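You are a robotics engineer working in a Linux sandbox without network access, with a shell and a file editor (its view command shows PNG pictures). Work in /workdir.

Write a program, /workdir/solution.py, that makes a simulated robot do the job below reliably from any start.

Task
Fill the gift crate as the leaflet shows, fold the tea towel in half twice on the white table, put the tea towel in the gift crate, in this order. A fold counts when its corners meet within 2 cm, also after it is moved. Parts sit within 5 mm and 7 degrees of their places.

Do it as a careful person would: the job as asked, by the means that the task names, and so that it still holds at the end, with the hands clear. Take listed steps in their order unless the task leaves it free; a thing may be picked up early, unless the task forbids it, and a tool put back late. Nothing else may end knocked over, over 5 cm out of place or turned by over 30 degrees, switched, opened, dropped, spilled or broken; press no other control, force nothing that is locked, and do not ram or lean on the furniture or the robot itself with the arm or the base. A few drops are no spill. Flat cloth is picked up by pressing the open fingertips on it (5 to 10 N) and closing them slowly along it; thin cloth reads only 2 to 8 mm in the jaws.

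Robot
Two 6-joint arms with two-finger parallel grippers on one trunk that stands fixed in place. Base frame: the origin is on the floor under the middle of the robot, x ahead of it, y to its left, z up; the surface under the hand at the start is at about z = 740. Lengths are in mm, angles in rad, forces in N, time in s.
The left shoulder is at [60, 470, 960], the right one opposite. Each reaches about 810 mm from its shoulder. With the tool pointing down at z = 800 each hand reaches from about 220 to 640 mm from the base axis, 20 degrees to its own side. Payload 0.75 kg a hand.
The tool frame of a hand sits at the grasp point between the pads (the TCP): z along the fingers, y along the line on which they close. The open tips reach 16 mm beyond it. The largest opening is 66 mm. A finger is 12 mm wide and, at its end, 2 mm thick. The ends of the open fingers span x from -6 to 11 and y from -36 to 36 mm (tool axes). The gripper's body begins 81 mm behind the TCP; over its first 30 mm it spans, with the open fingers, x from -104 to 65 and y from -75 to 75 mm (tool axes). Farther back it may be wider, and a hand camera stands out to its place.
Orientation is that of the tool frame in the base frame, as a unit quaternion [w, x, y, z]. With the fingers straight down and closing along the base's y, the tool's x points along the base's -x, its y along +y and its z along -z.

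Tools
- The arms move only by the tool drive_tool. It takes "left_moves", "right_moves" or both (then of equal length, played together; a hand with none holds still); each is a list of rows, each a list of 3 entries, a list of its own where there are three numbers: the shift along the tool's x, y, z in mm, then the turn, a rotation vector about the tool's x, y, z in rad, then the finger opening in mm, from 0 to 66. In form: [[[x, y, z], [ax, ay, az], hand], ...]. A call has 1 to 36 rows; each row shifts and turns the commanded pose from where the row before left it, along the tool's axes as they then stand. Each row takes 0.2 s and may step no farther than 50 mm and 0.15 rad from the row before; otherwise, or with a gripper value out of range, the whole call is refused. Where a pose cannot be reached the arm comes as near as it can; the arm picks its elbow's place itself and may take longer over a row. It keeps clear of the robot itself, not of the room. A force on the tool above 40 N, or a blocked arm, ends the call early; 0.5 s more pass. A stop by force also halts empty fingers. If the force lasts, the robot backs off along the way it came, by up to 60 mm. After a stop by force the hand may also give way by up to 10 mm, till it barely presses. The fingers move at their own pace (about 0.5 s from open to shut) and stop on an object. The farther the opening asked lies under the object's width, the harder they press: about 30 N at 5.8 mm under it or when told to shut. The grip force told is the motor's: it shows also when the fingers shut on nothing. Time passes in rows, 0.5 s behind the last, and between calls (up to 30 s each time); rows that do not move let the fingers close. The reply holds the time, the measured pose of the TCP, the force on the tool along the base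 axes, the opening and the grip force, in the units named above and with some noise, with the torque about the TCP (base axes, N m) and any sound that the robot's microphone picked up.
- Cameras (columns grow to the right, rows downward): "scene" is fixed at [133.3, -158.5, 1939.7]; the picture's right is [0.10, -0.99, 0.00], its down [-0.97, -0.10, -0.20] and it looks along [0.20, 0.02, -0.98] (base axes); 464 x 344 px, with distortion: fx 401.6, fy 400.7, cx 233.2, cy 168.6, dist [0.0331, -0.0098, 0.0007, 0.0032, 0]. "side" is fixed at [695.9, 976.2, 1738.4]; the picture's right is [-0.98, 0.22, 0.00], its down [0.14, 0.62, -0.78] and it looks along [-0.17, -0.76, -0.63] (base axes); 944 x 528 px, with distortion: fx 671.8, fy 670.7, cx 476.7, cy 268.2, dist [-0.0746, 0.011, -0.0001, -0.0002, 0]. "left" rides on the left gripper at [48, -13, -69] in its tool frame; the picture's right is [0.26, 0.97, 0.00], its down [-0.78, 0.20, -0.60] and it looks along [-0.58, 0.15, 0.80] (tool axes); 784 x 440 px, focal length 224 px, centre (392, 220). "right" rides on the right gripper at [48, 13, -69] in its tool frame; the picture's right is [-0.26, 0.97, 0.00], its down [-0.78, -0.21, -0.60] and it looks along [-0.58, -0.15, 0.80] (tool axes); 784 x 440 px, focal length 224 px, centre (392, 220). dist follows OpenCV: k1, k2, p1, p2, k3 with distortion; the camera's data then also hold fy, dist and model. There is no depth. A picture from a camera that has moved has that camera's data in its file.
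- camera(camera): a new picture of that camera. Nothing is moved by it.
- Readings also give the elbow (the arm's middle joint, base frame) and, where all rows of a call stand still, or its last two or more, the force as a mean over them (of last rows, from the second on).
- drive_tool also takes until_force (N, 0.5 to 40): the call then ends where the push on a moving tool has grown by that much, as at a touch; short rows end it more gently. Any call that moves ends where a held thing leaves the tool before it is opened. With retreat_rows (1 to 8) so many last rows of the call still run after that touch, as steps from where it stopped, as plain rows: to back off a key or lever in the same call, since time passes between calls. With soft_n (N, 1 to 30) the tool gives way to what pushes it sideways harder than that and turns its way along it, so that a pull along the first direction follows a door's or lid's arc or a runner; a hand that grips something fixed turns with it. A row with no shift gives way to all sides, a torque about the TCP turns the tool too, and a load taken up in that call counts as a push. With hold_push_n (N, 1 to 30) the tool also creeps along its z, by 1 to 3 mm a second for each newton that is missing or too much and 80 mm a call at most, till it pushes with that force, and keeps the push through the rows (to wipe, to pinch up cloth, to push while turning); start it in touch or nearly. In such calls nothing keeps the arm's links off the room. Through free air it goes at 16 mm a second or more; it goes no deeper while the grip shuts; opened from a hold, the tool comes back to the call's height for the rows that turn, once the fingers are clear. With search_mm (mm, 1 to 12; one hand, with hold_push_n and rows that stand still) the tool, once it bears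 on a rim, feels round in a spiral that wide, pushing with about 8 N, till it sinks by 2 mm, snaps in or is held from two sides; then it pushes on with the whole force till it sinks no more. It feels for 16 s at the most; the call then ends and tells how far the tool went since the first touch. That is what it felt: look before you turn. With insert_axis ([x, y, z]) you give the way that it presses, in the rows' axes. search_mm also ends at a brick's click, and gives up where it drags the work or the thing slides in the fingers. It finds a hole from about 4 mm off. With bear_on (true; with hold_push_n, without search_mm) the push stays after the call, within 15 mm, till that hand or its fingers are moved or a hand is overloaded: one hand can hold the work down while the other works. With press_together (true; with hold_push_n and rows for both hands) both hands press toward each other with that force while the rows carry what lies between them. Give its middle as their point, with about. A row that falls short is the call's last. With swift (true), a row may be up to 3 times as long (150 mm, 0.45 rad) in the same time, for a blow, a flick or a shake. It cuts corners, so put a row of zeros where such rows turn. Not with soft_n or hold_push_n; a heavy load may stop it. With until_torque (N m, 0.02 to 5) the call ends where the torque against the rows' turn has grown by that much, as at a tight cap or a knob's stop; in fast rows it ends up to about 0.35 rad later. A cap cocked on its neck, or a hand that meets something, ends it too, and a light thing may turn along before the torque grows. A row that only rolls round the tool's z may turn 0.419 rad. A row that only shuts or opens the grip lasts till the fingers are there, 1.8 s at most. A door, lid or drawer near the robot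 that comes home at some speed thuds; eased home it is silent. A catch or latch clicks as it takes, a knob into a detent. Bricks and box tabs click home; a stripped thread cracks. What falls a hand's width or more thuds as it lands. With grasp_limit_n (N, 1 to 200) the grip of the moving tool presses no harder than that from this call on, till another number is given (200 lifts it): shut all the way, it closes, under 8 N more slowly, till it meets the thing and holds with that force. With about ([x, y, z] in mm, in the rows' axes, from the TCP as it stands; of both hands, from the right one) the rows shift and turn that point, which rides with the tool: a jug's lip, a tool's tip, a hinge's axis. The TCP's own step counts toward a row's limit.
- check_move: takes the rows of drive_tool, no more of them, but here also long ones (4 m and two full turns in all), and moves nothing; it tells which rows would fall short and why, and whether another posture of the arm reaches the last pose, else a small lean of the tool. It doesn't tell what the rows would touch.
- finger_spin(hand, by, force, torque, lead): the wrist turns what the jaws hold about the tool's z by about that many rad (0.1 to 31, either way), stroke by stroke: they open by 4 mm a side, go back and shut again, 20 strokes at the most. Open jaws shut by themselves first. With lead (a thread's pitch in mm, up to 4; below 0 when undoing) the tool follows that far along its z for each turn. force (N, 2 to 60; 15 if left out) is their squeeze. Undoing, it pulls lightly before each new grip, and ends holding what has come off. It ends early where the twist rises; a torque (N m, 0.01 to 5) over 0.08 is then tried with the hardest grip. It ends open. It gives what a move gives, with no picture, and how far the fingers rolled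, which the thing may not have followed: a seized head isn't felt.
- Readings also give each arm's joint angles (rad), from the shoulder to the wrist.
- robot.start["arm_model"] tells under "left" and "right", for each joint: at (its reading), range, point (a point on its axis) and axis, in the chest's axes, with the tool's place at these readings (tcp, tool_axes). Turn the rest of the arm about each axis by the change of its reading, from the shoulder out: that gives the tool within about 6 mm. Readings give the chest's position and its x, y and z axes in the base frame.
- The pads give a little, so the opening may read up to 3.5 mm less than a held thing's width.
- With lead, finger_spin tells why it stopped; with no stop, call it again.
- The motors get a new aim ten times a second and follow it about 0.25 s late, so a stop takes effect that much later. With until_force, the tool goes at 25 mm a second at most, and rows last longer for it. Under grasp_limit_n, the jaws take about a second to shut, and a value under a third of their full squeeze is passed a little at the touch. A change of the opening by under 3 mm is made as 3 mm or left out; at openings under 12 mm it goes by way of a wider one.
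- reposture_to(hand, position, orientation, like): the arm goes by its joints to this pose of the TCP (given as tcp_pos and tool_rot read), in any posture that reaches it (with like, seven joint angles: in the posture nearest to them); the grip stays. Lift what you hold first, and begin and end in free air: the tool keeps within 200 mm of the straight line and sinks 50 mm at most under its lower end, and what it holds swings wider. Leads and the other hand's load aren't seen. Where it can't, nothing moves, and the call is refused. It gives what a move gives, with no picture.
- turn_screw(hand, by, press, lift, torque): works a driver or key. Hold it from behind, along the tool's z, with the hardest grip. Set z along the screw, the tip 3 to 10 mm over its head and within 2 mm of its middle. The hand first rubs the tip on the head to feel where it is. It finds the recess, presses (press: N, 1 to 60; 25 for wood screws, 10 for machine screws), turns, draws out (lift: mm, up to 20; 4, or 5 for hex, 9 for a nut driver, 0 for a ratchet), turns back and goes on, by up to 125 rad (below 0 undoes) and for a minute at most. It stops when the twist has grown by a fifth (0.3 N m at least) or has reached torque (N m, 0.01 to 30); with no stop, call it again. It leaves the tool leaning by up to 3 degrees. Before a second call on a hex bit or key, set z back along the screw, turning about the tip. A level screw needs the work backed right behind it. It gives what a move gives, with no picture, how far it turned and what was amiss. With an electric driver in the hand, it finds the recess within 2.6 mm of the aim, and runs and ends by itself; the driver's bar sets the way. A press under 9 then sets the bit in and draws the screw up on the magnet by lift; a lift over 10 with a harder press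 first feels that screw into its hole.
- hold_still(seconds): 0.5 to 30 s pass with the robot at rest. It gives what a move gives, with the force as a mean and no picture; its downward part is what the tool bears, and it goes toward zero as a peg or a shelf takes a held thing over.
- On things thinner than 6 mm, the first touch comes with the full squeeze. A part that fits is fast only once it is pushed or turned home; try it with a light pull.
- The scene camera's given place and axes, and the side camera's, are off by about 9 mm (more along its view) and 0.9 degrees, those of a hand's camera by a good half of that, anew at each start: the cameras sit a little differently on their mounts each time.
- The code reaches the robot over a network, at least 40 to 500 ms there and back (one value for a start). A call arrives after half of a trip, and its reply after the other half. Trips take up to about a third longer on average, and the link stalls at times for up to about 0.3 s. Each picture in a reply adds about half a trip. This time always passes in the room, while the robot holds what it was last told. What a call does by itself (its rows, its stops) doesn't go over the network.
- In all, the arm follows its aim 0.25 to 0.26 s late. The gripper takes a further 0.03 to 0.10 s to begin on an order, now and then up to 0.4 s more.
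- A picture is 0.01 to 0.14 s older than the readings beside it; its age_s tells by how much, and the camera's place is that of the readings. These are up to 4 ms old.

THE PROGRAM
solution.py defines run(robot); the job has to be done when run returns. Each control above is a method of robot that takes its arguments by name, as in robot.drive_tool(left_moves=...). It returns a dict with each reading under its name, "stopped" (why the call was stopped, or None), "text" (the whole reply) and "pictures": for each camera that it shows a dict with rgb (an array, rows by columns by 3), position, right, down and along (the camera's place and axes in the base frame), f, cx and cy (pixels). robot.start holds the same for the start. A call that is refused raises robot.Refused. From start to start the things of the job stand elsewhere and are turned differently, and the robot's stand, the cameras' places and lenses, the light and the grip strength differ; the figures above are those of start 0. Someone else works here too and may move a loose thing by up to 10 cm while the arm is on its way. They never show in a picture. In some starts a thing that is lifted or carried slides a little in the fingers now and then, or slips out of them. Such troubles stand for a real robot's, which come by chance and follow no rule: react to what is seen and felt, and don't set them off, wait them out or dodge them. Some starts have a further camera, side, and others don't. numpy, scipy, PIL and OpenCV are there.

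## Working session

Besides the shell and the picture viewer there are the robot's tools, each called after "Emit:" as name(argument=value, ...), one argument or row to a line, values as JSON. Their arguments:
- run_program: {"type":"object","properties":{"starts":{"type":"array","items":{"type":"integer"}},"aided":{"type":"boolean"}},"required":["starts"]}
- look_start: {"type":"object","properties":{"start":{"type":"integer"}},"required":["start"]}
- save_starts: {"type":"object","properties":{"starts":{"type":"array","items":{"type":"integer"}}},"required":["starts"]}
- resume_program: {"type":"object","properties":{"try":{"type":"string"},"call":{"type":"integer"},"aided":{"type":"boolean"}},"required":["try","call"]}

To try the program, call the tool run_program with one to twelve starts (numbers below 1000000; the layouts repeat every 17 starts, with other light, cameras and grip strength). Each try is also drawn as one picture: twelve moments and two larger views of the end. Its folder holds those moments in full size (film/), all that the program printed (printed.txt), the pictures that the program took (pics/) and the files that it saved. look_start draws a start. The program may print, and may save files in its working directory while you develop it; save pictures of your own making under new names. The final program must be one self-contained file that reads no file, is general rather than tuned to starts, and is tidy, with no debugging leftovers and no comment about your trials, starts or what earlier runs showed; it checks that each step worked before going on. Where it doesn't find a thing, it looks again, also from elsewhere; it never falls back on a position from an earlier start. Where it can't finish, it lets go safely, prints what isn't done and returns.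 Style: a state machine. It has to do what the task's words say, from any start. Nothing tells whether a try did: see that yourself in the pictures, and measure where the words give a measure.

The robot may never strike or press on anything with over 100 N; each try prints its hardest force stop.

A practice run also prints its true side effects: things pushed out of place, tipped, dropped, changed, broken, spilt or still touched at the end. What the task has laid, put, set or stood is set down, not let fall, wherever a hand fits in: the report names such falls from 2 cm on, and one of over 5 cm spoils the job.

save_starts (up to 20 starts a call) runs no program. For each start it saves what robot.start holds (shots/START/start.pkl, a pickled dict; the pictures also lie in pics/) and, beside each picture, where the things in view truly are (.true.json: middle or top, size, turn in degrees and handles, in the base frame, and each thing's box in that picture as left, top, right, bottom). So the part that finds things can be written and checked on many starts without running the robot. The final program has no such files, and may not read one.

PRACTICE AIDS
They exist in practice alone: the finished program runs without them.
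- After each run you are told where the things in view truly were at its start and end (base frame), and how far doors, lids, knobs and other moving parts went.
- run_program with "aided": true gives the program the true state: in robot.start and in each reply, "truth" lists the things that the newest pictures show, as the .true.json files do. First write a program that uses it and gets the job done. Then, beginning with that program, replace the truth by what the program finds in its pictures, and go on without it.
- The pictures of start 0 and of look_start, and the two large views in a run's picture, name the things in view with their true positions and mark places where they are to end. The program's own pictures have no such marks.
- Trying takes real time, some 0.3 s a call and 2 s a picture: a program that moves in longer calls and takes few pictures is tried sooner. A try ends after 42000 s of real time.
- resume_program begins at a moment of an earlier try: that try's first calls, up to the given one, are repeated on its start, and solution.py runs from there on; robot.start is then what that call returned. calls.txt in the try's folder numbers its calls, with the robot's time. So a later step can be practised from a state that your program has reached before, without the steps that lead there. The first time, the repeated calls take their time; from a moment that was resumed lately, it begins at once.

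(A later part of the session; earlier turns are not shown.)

```bash
cd /workdir && wc -l src/* && cat build.sh
```

```text
   178 src/a_geom.py
   240 src/b_view.py
   216 src/c_arm.py
   210 src/d_rig.py
   247 src/e_models.py
   209 src/f_plan.py
   270 src/g_bench.py
   472 src/h_fill.py
   713 src/i_towel.py
   106 src/j_job.py
  2861 total
#!/bin/bash
# build.sh -> final solution (drops lines marked "# DEV"); build.sh exp/a.py ... -> dev build with logger
cd /workdir
if [ $# -eq 0 ]; then cat src/*.py | grep -v '# DEV$' > solution.py; else cat src/*.py exp/dev.py "$@" exp/logger.py > solution.py; fi
python3 -c "import solution"
```

```bash
cd /workdir && cat src/i_towel.py
```

```text
# --------------------------------------------------------------------------
# The tea towel. It is lifted by its corners so that its own weight straightens it.
# --------------------------------------------------------------------------

TOWEL_WIDTH, TOWEL_LENGTH = 300.0, 420.0
DIAGONAL = math.hypot(TOWEL_WIDTH, TOWEL_LENGTH)
NIP = vec(8, 0, 16.5)  # where the fingertips hold cloth, in the tool frame
AJAR = 36.0  # the usual opening before a pinch
CLOTH = 1.1  # the least opening that cloth gives

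Corner = collections.namedtuple("Corner", "tip inward blunt", defaults=[0.0])
# The fingers meet at `point`. One of them may stand there from the start, while the other begins
# in the direction `away` from it, and `drop` lower: on the bare table, to push several layers up.
Pinch = collections.namedtuple("Pinch", "point yaws opening away drop", defaults=[vec(0, 0, 0), 0.0])
# Pinches of the left and the right hand, given along the two edges of a corner.
FLAT_PINCHES = Pinch(vec(21, 45, 0), [0], AJAR, -EY), Pinch(vec(45, 21, 0), [math.pi / 2], AJAR, -EX)
DOUBLE_PINCHES = Pinch(vec(28, 40, 0), [0], 52, -EY, 1.6), Pinch(vec(40, 30, 0), [math.pi / 2], 52, -EX, 1.6)
FOURFOLD_BITE = 48.0
SLIT, BRUSH = 6, 2.5


def tips(arm):
    return apply(arm.pose, NIP)


def tips_at(point, R):
    return pose(point - R @ NIP, R)


def opened(T, pinch, opening):
    """The pose of a hand at an opening, if its fingers meet at T."""
    away, point = np.sign(T[:3, 1] @ pinch.away) * T[:3, 1], apply(T, NIP)
    roll = rot(pinch.drop / max(opening, 18) * np.cross(UP, away))
    return tips_at(point + roll @ away * max(opening, 4) / 2, roll @ T[:3, :3])


def push(arm, T, force, slide):
    """How far beyond T to send a soft arm, so that it presses straight down while it slides.

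    It is softer the farther it reaches, and digs in when it slides outward.
    """
    back = at_height(arm.shoulder - T[:3, 3], 0)
    depth = force * (norm(back) / 480) ** 2 * (1 + 0.5 * unit(back) @ slide / max(norm(slide), 1))
    return max(depth, 3) * (0.57 * unit(back) - UP)


def mirrored(pinch):
    """The same pinch of a corner that lies the other side up."""
    return pinch._replace(point=pinch.point[[1, 0, 2]], yaws=np.subtract(math.pi / 2, pinch.yaws), away=pinch.away[[1, 0, 2]])


def at_corner(corner, pinch):
    yaw = heading(corner.inward) - math.pi / 4
    return pinch._replace(point=apply(level(corner.tip, yaw), pinch.point), yaws=np.add(pinch.yaws, yaw),
                          away=rot(yaw * UP) @ pinch.away)


def crossing(lines):
    """The point nearest to some lines, each given by two points, and how far the farthest passes from it."""
    across = [np.eye(3) - np.outer(unit(b - a), unit(b - a)) for a, b in lines]
    point = np.linalg.lstsq(sum(across), sum(M @ a for M, (a, _) in zip(across, lines)), rcond=None)[0]
    return point, max(norm(M @ (point - a)) for M, (a, _) in zip(across, lines))


def corner_of(points, outward):
    """The corner of a patch that lies farthest in a direction: the tightest right angle around it."""
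    tip = points[(points @ outward).argmax()]
    close = points[np.linalg.norm(points - tip, axis=1) < 60] - tip
    wedges = []
    for angle in heading(-close.mean(0)) + np.linspace(-0.5, 0.5, 41):
        normals = np.array([toward(angle - math.pi / 4), toward(angle + math.pi / 4)])
        apex = (close @ normals.T).max(0) @ normals
        wedges.append((norm(apex) + 5 * norm(toward(angle) + unit(close.mean(0))), apex, -toward(angle)))
    _, apex, inward = cheapest(wedges)
    return Corner(at_height(tip + apex * min(1, 6 / (norm(apex) + 1e-6)), TABLE), inward, norm(apex))


def squared(left, right):
    """The two corners of an edge, each pointing as that edge demands."""
    along = unit(left.tip - right.tip)
    across = np.cross(along, UP) * np.sign(left.inward[0] + right.inward[0])
    return [corner._replace(inward=unit(across - side * along)) for corner, side in ((left, 1), (right, -1))]


def edge(middle, width, facing=1):
    """The left and right corner of an edge that faces the robot, or with `facing` -1 away from it."""
    return [Corner(middle + side * width / 2 * EY, unit((facing, -side, 0))) for side in (1, -1)]


def lie_flat(corners):
    """Whether the corners of a short edge are sharp and as far apart as they should be."""
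    return abs(norm(corners[0].tip - corners[1].tip) - TOWEL_WIDTH) < 22 and max(corner.blunt for corner in corners) < 19


def glide(paths, goals, step):
    """Extend paths in step with each other: the fingertips go straight while the wrists turn evenly."""
    rows = math.ceil(max(norm(gap(path.end, goals[path.arm]) * (1, 1, 1, 150, 150, 150)) for path in paths) / step + 0.01)
    return [path.glide(goals[path.arm], NIP, rows) for path in paths]


class Hands:
    """The two hands as they deal with cloth."""

    def __init__(self, bench):
        self.bench = bench
        self.left, self.right = bench.arms
        self.yaws = {}  # for each hand that holds the towel, how it is turned

    def obstacles(self):
        return [(ROOM, pose(-20 * UP)), (STAND, pose())] + self.bench.things()

    def hold_poses(self, arm, point, yaw, before, steady=None):
        """(cost, pose) for the ways to hold the fingertips at a point, if need be with a `steady` lean."""
        way = heading(point - arm.shoulder)
        for lean, to, turn in itertools.product(np.arange(0, 1.45, 0.12), (way, way - 0.5, way + 0.5, yaw), (0, -0.4, 0.4)):
            T = tips_at(point, downward(yaw + turn, lean, to))
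            tilt = abs(lean - 0.35) if steady is None else 8 * norm(T[:3, 2] - downward(yaw, steady)[:, 2])
            yield arm.strain(T) + tilt + 5 * abs(turn) + 2 * norm(gap(before, T)[3:]), T

    def pinch_poses(self, arm, pinch):
        """(cost, pose) for the ways to have the fingertips meet on the table, best at one of the pinch's yaws."""
        layers = max(pinch.drop, 0)
        for yaw, turn, lean in itertools.product(pinch.yaws, np.arange(-3, 4) * 0.2, np.arange(-0.36, 1, 0.12)):
            T = tips_at(pinch.point + (2 + layers / 2 + max(3 * lean, -9 * lean)) * UP, downward(yaw + turn, lean))
            above = shifted(opened(T, pinch, pinch.opening), 50 * UP)
            yield arm.strain(T) + arm.strain(above) / 3 + abs(lean - 0.4) + (layers + 3 * (lean < 0.1)) * abs(lean - 0.12) + 8 * turn ** 2, T

    def choose(self, offers, before=None):
        """One pose from each arm's offers: the cheapest that keep clear of the room and of the other hand.

        The hands also keep clear of each other on their way from the poses `before`.
        """
        shape = hand(AJAR)
        obstacles = self.obstacles() + [(shape, shifted(arm.pose, -sink * UP))
                                        for arm in self.bench.arms if arm not in offers for sink in (0, 30, 60)]
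        ranked = [sorted((option for option in offer if option[0] < math.inf), key=lambda option: option[0])
                  for offer in offers.values()]
        clear = [itertools.islice((option for option in options if clearance(shape, option[1], obstacles, 13) > 12), 40)
                 for options in ranked]

        def apart(poses, share=0.0):
            first, *others = [nudged(T, share * gap(T, earlier)) for T, earlier in zip(poses, before or poses)]
            return clearance(shape, first, [(shape, T) for T in others])
        for choice in sorted(itertools.product(*clear), key=lambda choice: sum(cost for cost, _ in choice)):
            poses = [T for _, T in choice]
            if apart(poses) > 24 and min(apart(poses, 0.35), apart(poses, 0.65)) > 12:
                return dict(zip(offers, poses))
        raise Trouble("the hands cannot get there")

    def play(self, *paths):
        """Cloth that shifts in the fingers may stop a call, so go on for as long as they still feel it."""
        for _ in range(8):
            stopped = self.bench.run(*paths)
            if any(arm.width < CLOTH for arm in self.yaws):
                raise Trouble("it has left the fingers")
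            if not stopped:
                return
            if "left the tool" not in stopped:
                break
        raise Trouble(stopped)

    def draw(self, *stops, step=28.0, rest=0, steady=None):
        """Take the hands that hold the towel through stops, each a point for every such hand, the left first."""
        paths = [Path(arm) for arm in self.bench.arms if arm in self.yaws]
        for points in stops:
            begins = [apply(path.end, NIP) for path in paths]
            turns = [wrap(self.yaws[path.arm] + path.arm.outward * 0.7) - wrap(tool_yaw(path.end) + path.arm.outward * 0.7)
                     for path in paths]
            legs = math.ceil(max(*map(norm, np.subtract(points, begins) / 150), *map(abs, turns)) + 0.01)
            for left in np.linspace(1, 0, legs + 1)[1:]:
                offers = {path.arm: self.hold_poses(path.arm, point + left * (begin - point),
                                                    self.yaws[path.arm] - left * turn, path.end, steady)
                          for path, point, begin, turn in zip(paths, points, begins, turns)}
                glide(paths, self.choose(offers, [path.end for path in paths]), step)
        self.play(*(path.wait(rest) for path in paths))
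        dbg('  drew', [path.arm.width for path in paths], *[tips(path.arm).round() for path in paths], '|', *own())  # DEV

    def aim(self, pinches):
        """For each arm, the pose at which its fingers meet in a pinch."""
        goals = self.choose({arm: self.pinch_poses(arm, pinch) for arm, pinch in pinches.items()})
        dbg('  aim', *[(arm.side, apply(T, NIP).round(), round(tool_yaw(T) / DEG), round(math.acos(-T[2, 2]) / DEG)) for arm, T in goals.items()])  # DEV
        return goals

    def hover(self, poses):
        self.play(*glide([Path(arm) for arm in poses], {arm: shifted(T, 20 * UP) for arm, T in poses.items()}, 16))

    def pressing(self, steps, force):
        """Come close to the cloth. Gives paths that press the fingertips on it and go through (pose, opening) steps."""
        self.hover({arm: stops[0][0] for arm, stops in steps.items()})
        self.bench.settle(*steps, tries=1)
        paths = []
        for arm, stops in steps.items():
            poses = [T for T, _ in stops]
            pushes = [push(arm, T, force, slide) for T, slide in zip(poses, np.gradient([apply(T, NIP) for T in poses], axis=0))]
            paths.append(Path(arm).line(poses[0], 5).by(pushes[0], 5))
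            for i, (T, opening) in enumerate(stops[1:], 1):
                paths[-1].open(opening).add(shifted(T, pushes[i] - i / len(stops) * UP))
        return paths

    def pinch(self, pinches, force=9.0):
        """Pinch the cloth up. The hands that catch it are noted in `yaws`."""
        goals = self.aim(pinches)
        steps = {arm: [(opened(goals[arm], pinch, opening), opening) for opening in (*np.arange(pinch.opening, 13, -4), 0)]
                 for arm, pinch in pinches.items()}
        for arm, ((T, opening), *_) in reversed(steps.items()):
            self.bench.go(arm, shifted(T, 55 * UP), opening)
        paths = self.pressing(steps, force)
        with contextlib.suppress(Trouble):  # thick cloth may push back too hard
            self.play(*paths)
        dbg('  pressed', *[(arm.width, arm.grasp, (tips(arm) - apply(T, NIP)).round(), round(arm.force[2])) for arm, T in goals.items()], *own())  # DEV
        # Fingers that the table has held back shut fully only on a new order.
        self.play(*(Path(arm).open(0).line(T, 10).open(4).wait(1).open(0).wait(1).by(30 * UP, 10) for arm, T in goals.items()))
        self.yaws.update({arm: tool_yaw(T) for arm, T in goals.items() if arm.width > CLOTH})
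        [self.bench.look(arm) for arm in goals]; dbg('  lifted', [arm.width for arm in goals], *own())  # DEV

    def unpinch(self, pinches):
        """Set the cloth down and open the fingers: the inner one holds it, the outer one brushes the pinch flat."""
        goals = {arm: shifted(T, UP) for arm, T in self.aim(pinches).items()}
        paths = self.pressing({arm: [(opened(goals[arm], pinch._replace(drop=-1), opening), opening)
                                     for opening in (0, *np.arange(14, pinch.opening + 4, 5))]
                               for arm, pinch in pinches.items()}, 3.0)
        self.yaws = {}
        self.play(*paths)
        [self.bench.look(arm) for arm in goals]; dbg('  opened', *[g6(gap(arm.goal, arm.pose)) for arm in goals], *own(), gaps())  # DEV
        self.play(*(Path(arm).by(24 * UP, 8).by(-50 * arm.goal[:3, 2], 25) for arm in goals))
        [self.bench.look(arm) for arm in goals]  # DEV

    def release(self, *arms):
        self.yaws = {arm: yaw for arm, yaw in self.yaws.items() if arm not in arms}
        away = {arm: unit(UP - 2 * arm.goal[:3, 2]) for arm in arms}
        self.play(*(Path(arm).open(AJAR).wait(1).by(24 * away[arm], 8).by(45 * away[arm], 25) for arm in arms))

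    def pat(self, walks):
        """Chase the slack out of the cloth: each hand presses its shut fingertips on some points in turn."""
        paths = []
        for arm, points in walks.items():
            poses = [tips_at(point + 4 * UP, arm.goal[:3, :3]) for point in points]
            paths.append(Path(arm).open(0).wait(2).line(pose(at_height(poses[0][:3, 3], arm.goal[2, 3]), arm.goal[:3, :3]), rows=4))
            paths[-1].line(shifted(poses[0], 10 * UP), rows=4)
            for T in poses:
                paths[-1].add(shifted(T, 10 * UP)).add(shifted(T, push(arm, T, 4, 0 * UP))).wait(1).add(shifted(T, 12 * UP))
        self.play(*(path.by(45 * UP, 15) for path in paths))
        [self.bench.look(arm) for arm in walks]; dbg('  patted', *[arm.width for arm in walks], *own(), stack())  # DEV

    def set_down(self, pinches):
        """Set the first fold's edge down, and pat it flat."""
        self.unpinch(pinches)
        dbg('F1 unpinched', stack())  # DEV
        self.pat({arm: [pinch.point + along * pinch.away for along in (5, 15, 25, 35)] for arm, pinch in pinches.items()})

    def unroll(self, pinches):
        """Set down an edge that is rolled up in the fingers. The right hand then pins it for the left to draw it out."""
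        bench, left, right = self.bench, self.left, self.right
        goals, ahead = self.aim(pinches), pinches[left].away
        self.play(*glide([Path(arm) for arm in goals], {arm: shifted(T, 6 * UP) for arm, T in goals.items()}, 8))
        bench.settle(*goals, tries=1)
        [self.bench.look(arm) for arm in goals]; dbg('F2 set', *[g6(gap(arm.goal, arm.pose)) for arm in goals], *own(), stack())  # DEV
        tip, inward, yaws, self.yaws = self.corners[0].tip, np.cross(ahead, UP), self.yaws, {}
        self.play(Path(right).open(30).by(13 * ahead, 7).by(24 * ahead + 14 * UP, 9).by(55 * UP, 20))
        stroke = tips_at(tip - 85 * ahead + 22 * inward + 4 * UP, downward(tool_yaw(left.goal), 0.6))
        busy = [(hand(6), left.goal), (hand(0), stroke)]
< truncated lines 264-450 >
...)
        middle = self.patch(bench.look()).mean(0)
        arm = self.left if middle[1] > 0 else self.right
        self.swaps, self.flips, self.pinches = 0, 0, {}
        for attempt in range(4):
            points = self.patch(bench.peek(arm, middle - 30 * EX, 330, lean=0.05))
            middle = points.mean(0)
            room = at_floor(bench.free_space(bench.things()), points)
            end = points[np.argmax(np.linalg.norm(points - middle, axis=1) + 3 * np.minimum(room, 25)
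                                   - 0.3 * np.linalg.norm(points - arm.shoulder, axis=1))]
            inward = unit(points[np.linalg.norm(points - end, axis=1) < 50].mean(0) - end)
            bench.heap = []
            self.pinch({arm: Pinch(at_height(end, TABLE) + (26 + 8 * attempt) * inward, range(6), 40 + 8 * attempt)}, 4 + 2 * attempt)
            if self.yaws:
                self.draw([at_height(middle, TABLE + 220)], step=35)
                return State.TAKE_DIAGONAL
        raise Trouble("the fingers do not catch it")

    def take_diagonal(self):
        """Let the towel hang from one hand and take its lowest corner with the other, until they hold a diagonal."""
        bench = self.bench
        (holder,) = self.yaws
        taker, x, y = bench.other(holder), 360 - self.site[0], 50 - self.site[1]
        height, self.swaps = DIAGONAL + 80, self.swaps + 1
        for yaw in (1, 2.3, -0.3, 1.7, 0.4, 1) * (self.swaps < 6):
            self.yaws[holder] = -holder.outward * yaw
            self.draw([self.site + (x, y, height)], step=35, rest=3)
            caught = self.catch(holder, taker)
            if caught:
                break
            height = max(height - 130 * (caught is None), 330)
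        else:
            raise Trouble("the fingers do not catch it")
        self.draw(self.abreast(x, y, 330, min(norm(tips(holder) - tips(taker)) - 25, DIAGONAL - 95)), step=35)
        self.span = self.stretch(DIAGONAL - 55) - 15
        if self.span > TOWEL_LENGTH - 30 and (taker is self.right or self.swaps > 1):
            return State.TAKE_EDGE
        slope = self.span / 2.2 * unit((0, 1, -holder.outward))
        self.draw([self.site + (x, y, 280) + side * slope for side in (1, -1)], step=35)
        self.release(holder)
        bench.withdraw(holder, vec(0, 120 * holder.outward, 40), 40)
        return State.TAKE_DIAGONAL

    def let_down(self, y, hanging):
        """Let the end of the towel down in front of the table."""
        gap_x = max(-110, 180 - self.site[0])
        for x, z, step, rest in ((0, 45, 32, 0), (gap_x, 40, 14, 4), (gap_x, -45, 20, 0)):
            left, right = self.abreast(x, y, hanging + z)
            left[0] = max(left[0], 180 + 90 * ramp(left[1], 300, 400))  # clear of its own shoulder
            self.draw([left, right], step=step, rest=rest)

    def lay(self, y, hanging):
        """Draw the towel over the table's edge, so that its end trails flat. Gives a view from above."""
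        far = self.farthest(0.8 * hanging, y)
        height = hanging * (math.sqrt(0.02 + 1.35 * (1 - far / hanging)) - 0.14)
        self.let_down(y, hanging)
        self.draw(self.abreast(20, y, height), self.abreast(far, y, height), step=22)
        for _ in range(3):
            view = self.bench.look()
            lack = self.site[0] - np.percentile(self.patch(view)[:, 0], 0.2)
            dbg('  laid', far, height, lack)  # DEV
            if lack < 20 or height > hanging - 70:
                break
            height += min(lack, 45)
            self.draw(self.abreast(far, y, height), step=15)
        return view

    def find_end(self, view):
        """Find the corners of the end that trails over the table. Tells whether they lie flat."""
        x = np.percentile(self.patch(view)[:, 0], 3)
        seen = [self.corner_in(view, corner) for corner in edge(vec(x, *self.site[1:]), TOWEL_WIDTH)]
        (left, left_clear), (right, right_clear) = seen
        if left_clear and not right_clear:
            right = Corner(left.tip + TOWEL_WIDTH * toward(heading(left.inward) - math.pi / 4), EX)
        elif right_clear and not left_clear:
            left = Corner(right.tip + TOWEL_WIDTH * toward(heading(right.inward) + math.pi / 4), EX)
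        self.corners = squared(left, right)
        return lie_flat(self.corners)

    def take_edge(self):
        """Held along its diagonal, the towel trails its other two corners over the table. Pinch the right one."""
        y = self.span / 2 - 130
        points = self.patch(self.lay(y, TOWEL_WIDTH * TOWEL_LENGTH / DIAGONAL))
        inward = unit((1, 0.4, 0))
        peak = Corner(points[(points @ inward).argmin()], inward)
        self.draw([vec(tips(self.left)[0], self.site[1] + 175, TABLE + 45), tips(self.right)])
        self.release(self.left)
        for extra in (0, 6, 12):
            peak = self.find_corner(self.left, Corner(peak.tip, inward), 60)
            yaws = heading(peak.inward) + vec(-135, -45, 45, 135) * DEG
            self.pinch({self.left: Pinch(peak.tip + (33 + extra) * peak.inward, yaws, 34 + extra)})
            if self.left in self.yaws:
                break
        else:
            raise Trouble("the fingers do not catch it")
        self.yaws = {self.left: max(-1.6, self.yaws[self.left] - 0.8), self.right: 0.9}
        self.draw([at_height(tips(arm), TABLE + 200) for arm in self.bench.arms], self.abreast(100, 0, TOWEL_LENGTH - 10, 205))
        self.span = self.stretch(TOWEL_WIDTH - 30) - 10
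        return State.SPREAD

    def spread(self):
        """Lay the towel's lower end down. Unless all four corners are fit for the fold, take it by that end next."""
        if self.find_end(self.lay(0, TOWEL_LENGTH - 45)) and self.pinches:
            return State.FIRST_FOLD
        far = self.farthest(240, 0)
        self.draw(self.abreast(far, 0, 70), self.abreast(far - 35, 0, 22))
        self.release(*self.bench.arms)
        self.flips += 1
        if self.flips > 4 or abs(norm(self.corners[0].tip - self.corners[1].tip) - TOWEL_WIDTH + 30) > 70:
            raise Trouble("it does not lie flat")
        return State.TAKE_END

    def take_corners(self, corners, pinches):
        """Pinch the two corners of an edge, with a wider bite where that fails, and note how they are held."""
        for extra in (0, 3, 6):
            todo = {}
            for arm, corner, pinch in zip(self.bench.arms, corners, pinches):
                if arm not in self.yaws:
                    self.pinches[arm] = pinch._replace(point=pinch.point + extra * (vec(1, 1, 0) - pinch.away), opening=pinch.opening + extra)
                    todo[arm] = at_corner(self.find_corner(arm, corner, 60) if extra else corner, self.pinches[arm])
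            self.pinch(todo)
            for arm in todo.keys() & self.yaws.keys():
                self.pinches[arm] = self.pinches[arm]._replace(yaws=self.pinches[arm].yaws + (self.yaws[arm] - todo[arm].yaws))
            if len(self.yaws) == 2:
                self.span = norm(tips(self.left) - tips(self.right))
                return
        raise Trouble("the fingers do not catch it")

    def meeting(self, corners, short=0.0):
        """The pinches that put the held corners on these, or `short` of them."""
        shift = short * unit(corners[0].inward + corners[1].inward)
        return {arm: at_corner(corner._replace(tip=corner.tip + shift), self.pinches[arm])
                for arm, corner in zip(self.bench.arms, corners)}

    def take_end(self):
        corners = squared(*map(self.find_corner, self.bench.arms, self.corners))
        self.take_corners(corners, FLAT_PINCHES)
        if not lie_flat(corners):
            self.pinches = {}
        self.draw(self.abreast(90, 0, 250), self.abreast(80, 0, TOWEL_LENGTH), step=32)
        return State.SPREAD

    def fold(self, size, let_go):
        """Bring the held corners onto those that lie, and check the size of what is left."""
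        bench = self.bench
        self.hover(self.aim(self.meeting(self.corners, 18)))
        seen = [self.corner_in(bench.look(arm), corner, 22) for arm, corner in zip(bench.arms, self.corners)]
        self.corners = squared(*(close if clear else rough for (close, clear), rough in zip(seen, self.corners)))
        let_go(self.meeting(self.corners))
        bench.park()
        sides = sorted(cv2.minAreaRect(self.patch(bench.look())[:, :2].astype(np.float32))[1])
        dbg('FOLDED', np.round(sides), *own(), stack()); portrait(self, size[0] < 200)  # DEV
        if abs(np.subtract(sides, size) - 5).max() > 28:
            raise Trouble("the fold is not even")

    def over(self, short, height):
        """Where the hands are on their way to the corners that lie."""
        return [pinch.point + height * UP for pinch in self.meeting(self.corners, short).values()]

    def first_fold(self):
        behind = (tips(self.left) - self.over(0, 0)[0])[0]
        self.draw(self.over(min(behind, 165), 125), self.over(60, 55), step=18)
        self.fold((TOWEL_LENGTH / 2, TOWEL_WIDTH), self.set_down)
        return State.TURN_TOWEL

    def placed(self, depth):
        """The pose of the towel's middle, with x pointing from its corners to the last fold."""
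        left, right = self.corners
        ahead = unit(left.inward + right.inward)
        return level((left.tip + right.tip + depth * ahead) / 2, heading(ahead))

    def find_edge(self, middle, width, facing):
        return squared(*(self.find_corner(arm, corner, 70) for arm, corner in zip(self.bench.arms, edge(middle, width, facing))))

    def turn_towel(self):
        """Give the folded towel a quarter turn on the table, and take it by its near end."""
        begin = self.placed(TOWEL_LENGTH / 2)
        pivot, middle = self.site + 130 * EX, vec(max(self.site[0] - 5, 278) + TOWEL_WIDTH / 2, *self.site[1:])
        self.shove([begin, level(pivot, -0.4), level(pivot, -1.1), level(middle, -math.pi / 2)], [vec(-70, 90, 4), vec(70, -90, 4)])
        self.corners = self.find_edge(middle - TOWEL_WIDTH / 2 * EX, TOWEL_LENGTH / 2, 1)
        self.take_corners(self.corners, DOUBLE_PINCHES)
        return State.SECOND_FOLD

    def far_corners(self):
        view = self.bench.look()
        middle = vec(np.percentile(self.patch(view)[:, 0], 99), (tips(self.left) + tips(self.right))[1] / 2, TABLE)
        return squared(*(self.corner_in(view, corner, 50)[0] for corner in edge(middle, TOWEL_LENGTH / 2, -1)))

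    def second_fold(self):
        """Draw the towel nearer, which shows how much of it the fingers have taken in, and fold it away from the robot."""
        self.draw(self.over(-30, 30), step=12, steady=0.4)
        dbg('F2 low', [round(norm((c.tip - tips(a))[:2])) for a, c in zip(self.bench.arms, self.far_corners())], stack())  # DEV
        self.draw(self.over(-75, 110), step=14, steady=0.4)
        self.corners = self.far_corners()
        for arm, corner in zip(self.bench.arms, self.corners):
            pinch = mirrored(self.pinches[arm])
            bite = np.clip(252 - norm((corner.tip - tips(arm))[:2]), 22, 55)
            self.pinches[arm] = pinch._replace(point=pinch.point - (bite + pinch.point @ pinch.away) * pinch.away)
            dbg('F2 bite', bite)  # DEV
        self.draw(self.over(110, 105), self.over(48, 58), step=14, steady=0.4)
        self.fold((TOWEL_WIDTH / 2, TOWEL_LENGTH / 2), self.unroll)
        return State.TAKE_FOLDED

    def entry(self):
        """The way into the crate, and the towel's length along it if it is to fit."""
        crate = self.bench.crate
        turn = max(QUARTERS, key=lambda turn: -(crate @ turn)[1, 0])
        return (crate @ turn)[:3, 0], (TOWEL_LENGTH if abs(turn[0, 0]) > 0.5 else TOWEL_WIDTH) / 2

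    def take_folded(self):
        """Take all four layers at the middle of the folded edge that is to go first."""
        bench, arm = self.bench, self.right
        bench.follow_crate()
        place, (_, length) = self.placed(TOWEL_WIDTH / 2), self.entry()
        self.leading, skew = (place[:3, 1], 0.3) if length > TOWEL_WIDTH / 2 else (place[:3, 0], 0)
        brink = place[:3, 3] + length / 2 * self.leading
        points = bench.towel_points(bench.peek(arm, brink, 200, lean=0.2), near(pose(brink), 60), 1.0, TABLE + 5) - brink
        beyond = points[abs(points @ np.cross(UP, self.leading)) < 25] @ self.leading
        if len(beyond) < 300 or beyond.max() > 45:
            raise Trouble("it is not where it was")
        brink += np.percentile(beyond, 99) * self.leading
        dbg('  brink', brink.round(), np.percentile(beyond, 99))  # DEV
        away = rot(skew * UP) @ self.leading
        self.pinch({arm: Pinch(brink - FOURFOLD_BITE * self.leading, [heading(away) + math.pi / 2], 64, away, 3.0)})
        if not self.yaws:
            raise Trouble("the fingers do not catch it")
        return State.STOW

    def stow(self):
        """Tow the towel over the table and the crate's rim, so that its layers stay on each other."""
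        bench, arm = self.bench, self.right
        way, length = self.entry()
        over_jars = way @ bench.crate[:3, 1] < -0.5
        middle = apply(bench.crate, (14 * over_jars, (Crate.SLOT - 3 - Crate.INNER) / 2, 0))
        height, bar = (Crate.RIM + 23 * over_jars + length / 6) * UP, 0.65 * (length - FOURFOLD_BITE)
        skew, lean = self.yaws[arm] - heading(self.leading), math.acos(-arm.goal[2, 2])

        # The towel follows the hand like a trailer, whose axle is to come in line before the crate.
        ends = [at_height(tips(arm), TABLE) - bar * self.leading, middle - 180 * way]
        axle = CubicHermiteSpline([0, 1], ends, norm(ends[1] - ends[0]) * np.array([self.leading, way]))
        for share in (0.15, 0.4, 0.7, 1):
            ahead = unit(axle(share, 1))
            self.yaws[arm] = heading(ahead) + skew
            self.draw([axle(share) + bar * ahead + min(1, 0.6 + share) * height], step=14, steady=lean)
            bench.look(arm); dbg('TOW', stack())  # DEV
        end = middle + (length / 2 - FOURFOLD_BITE + 6) * way
        self.draw([end - 14 * way + height], step=12, steady=lean)
        bench.look(arm); dbg('IN', *apply(inv(bench.crate), own()).round(), stack())  # DEV
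        self.unpinch({arm: Pinch(end + (Crate.FLOOR + 4) * UP, [self.yaws[arm]], 40, way)})
        dbg('STOWED', *apply(inv(bench.crate), own()).round(), stack()); portrait(self, True)  # DEV
        return State.INSPECT

    def rescue_towel(self):
        """Put down what the hands still hold, and begin anew."""
        self.yaws = {arm: yaw for arm, yaw in self.yaws.items() if arm.width > CLOTH}
        for arm in self.bench.arms:
            if arm not in self.yaws:
                self.release(arm)
                self.bench.move(self.bench.aside(arm))
        if self.yaws:
            apart = 140 if len(self.yaws) > 1 else 1
            self.draw(*(self.abreast(x, -30, z, apart)[:len(self.yaws)] for x, z in ((170, 400), (150, 250), (40, 45))))
            self.release(*self.yaws)
        return State.LIFT_TOWEL
```

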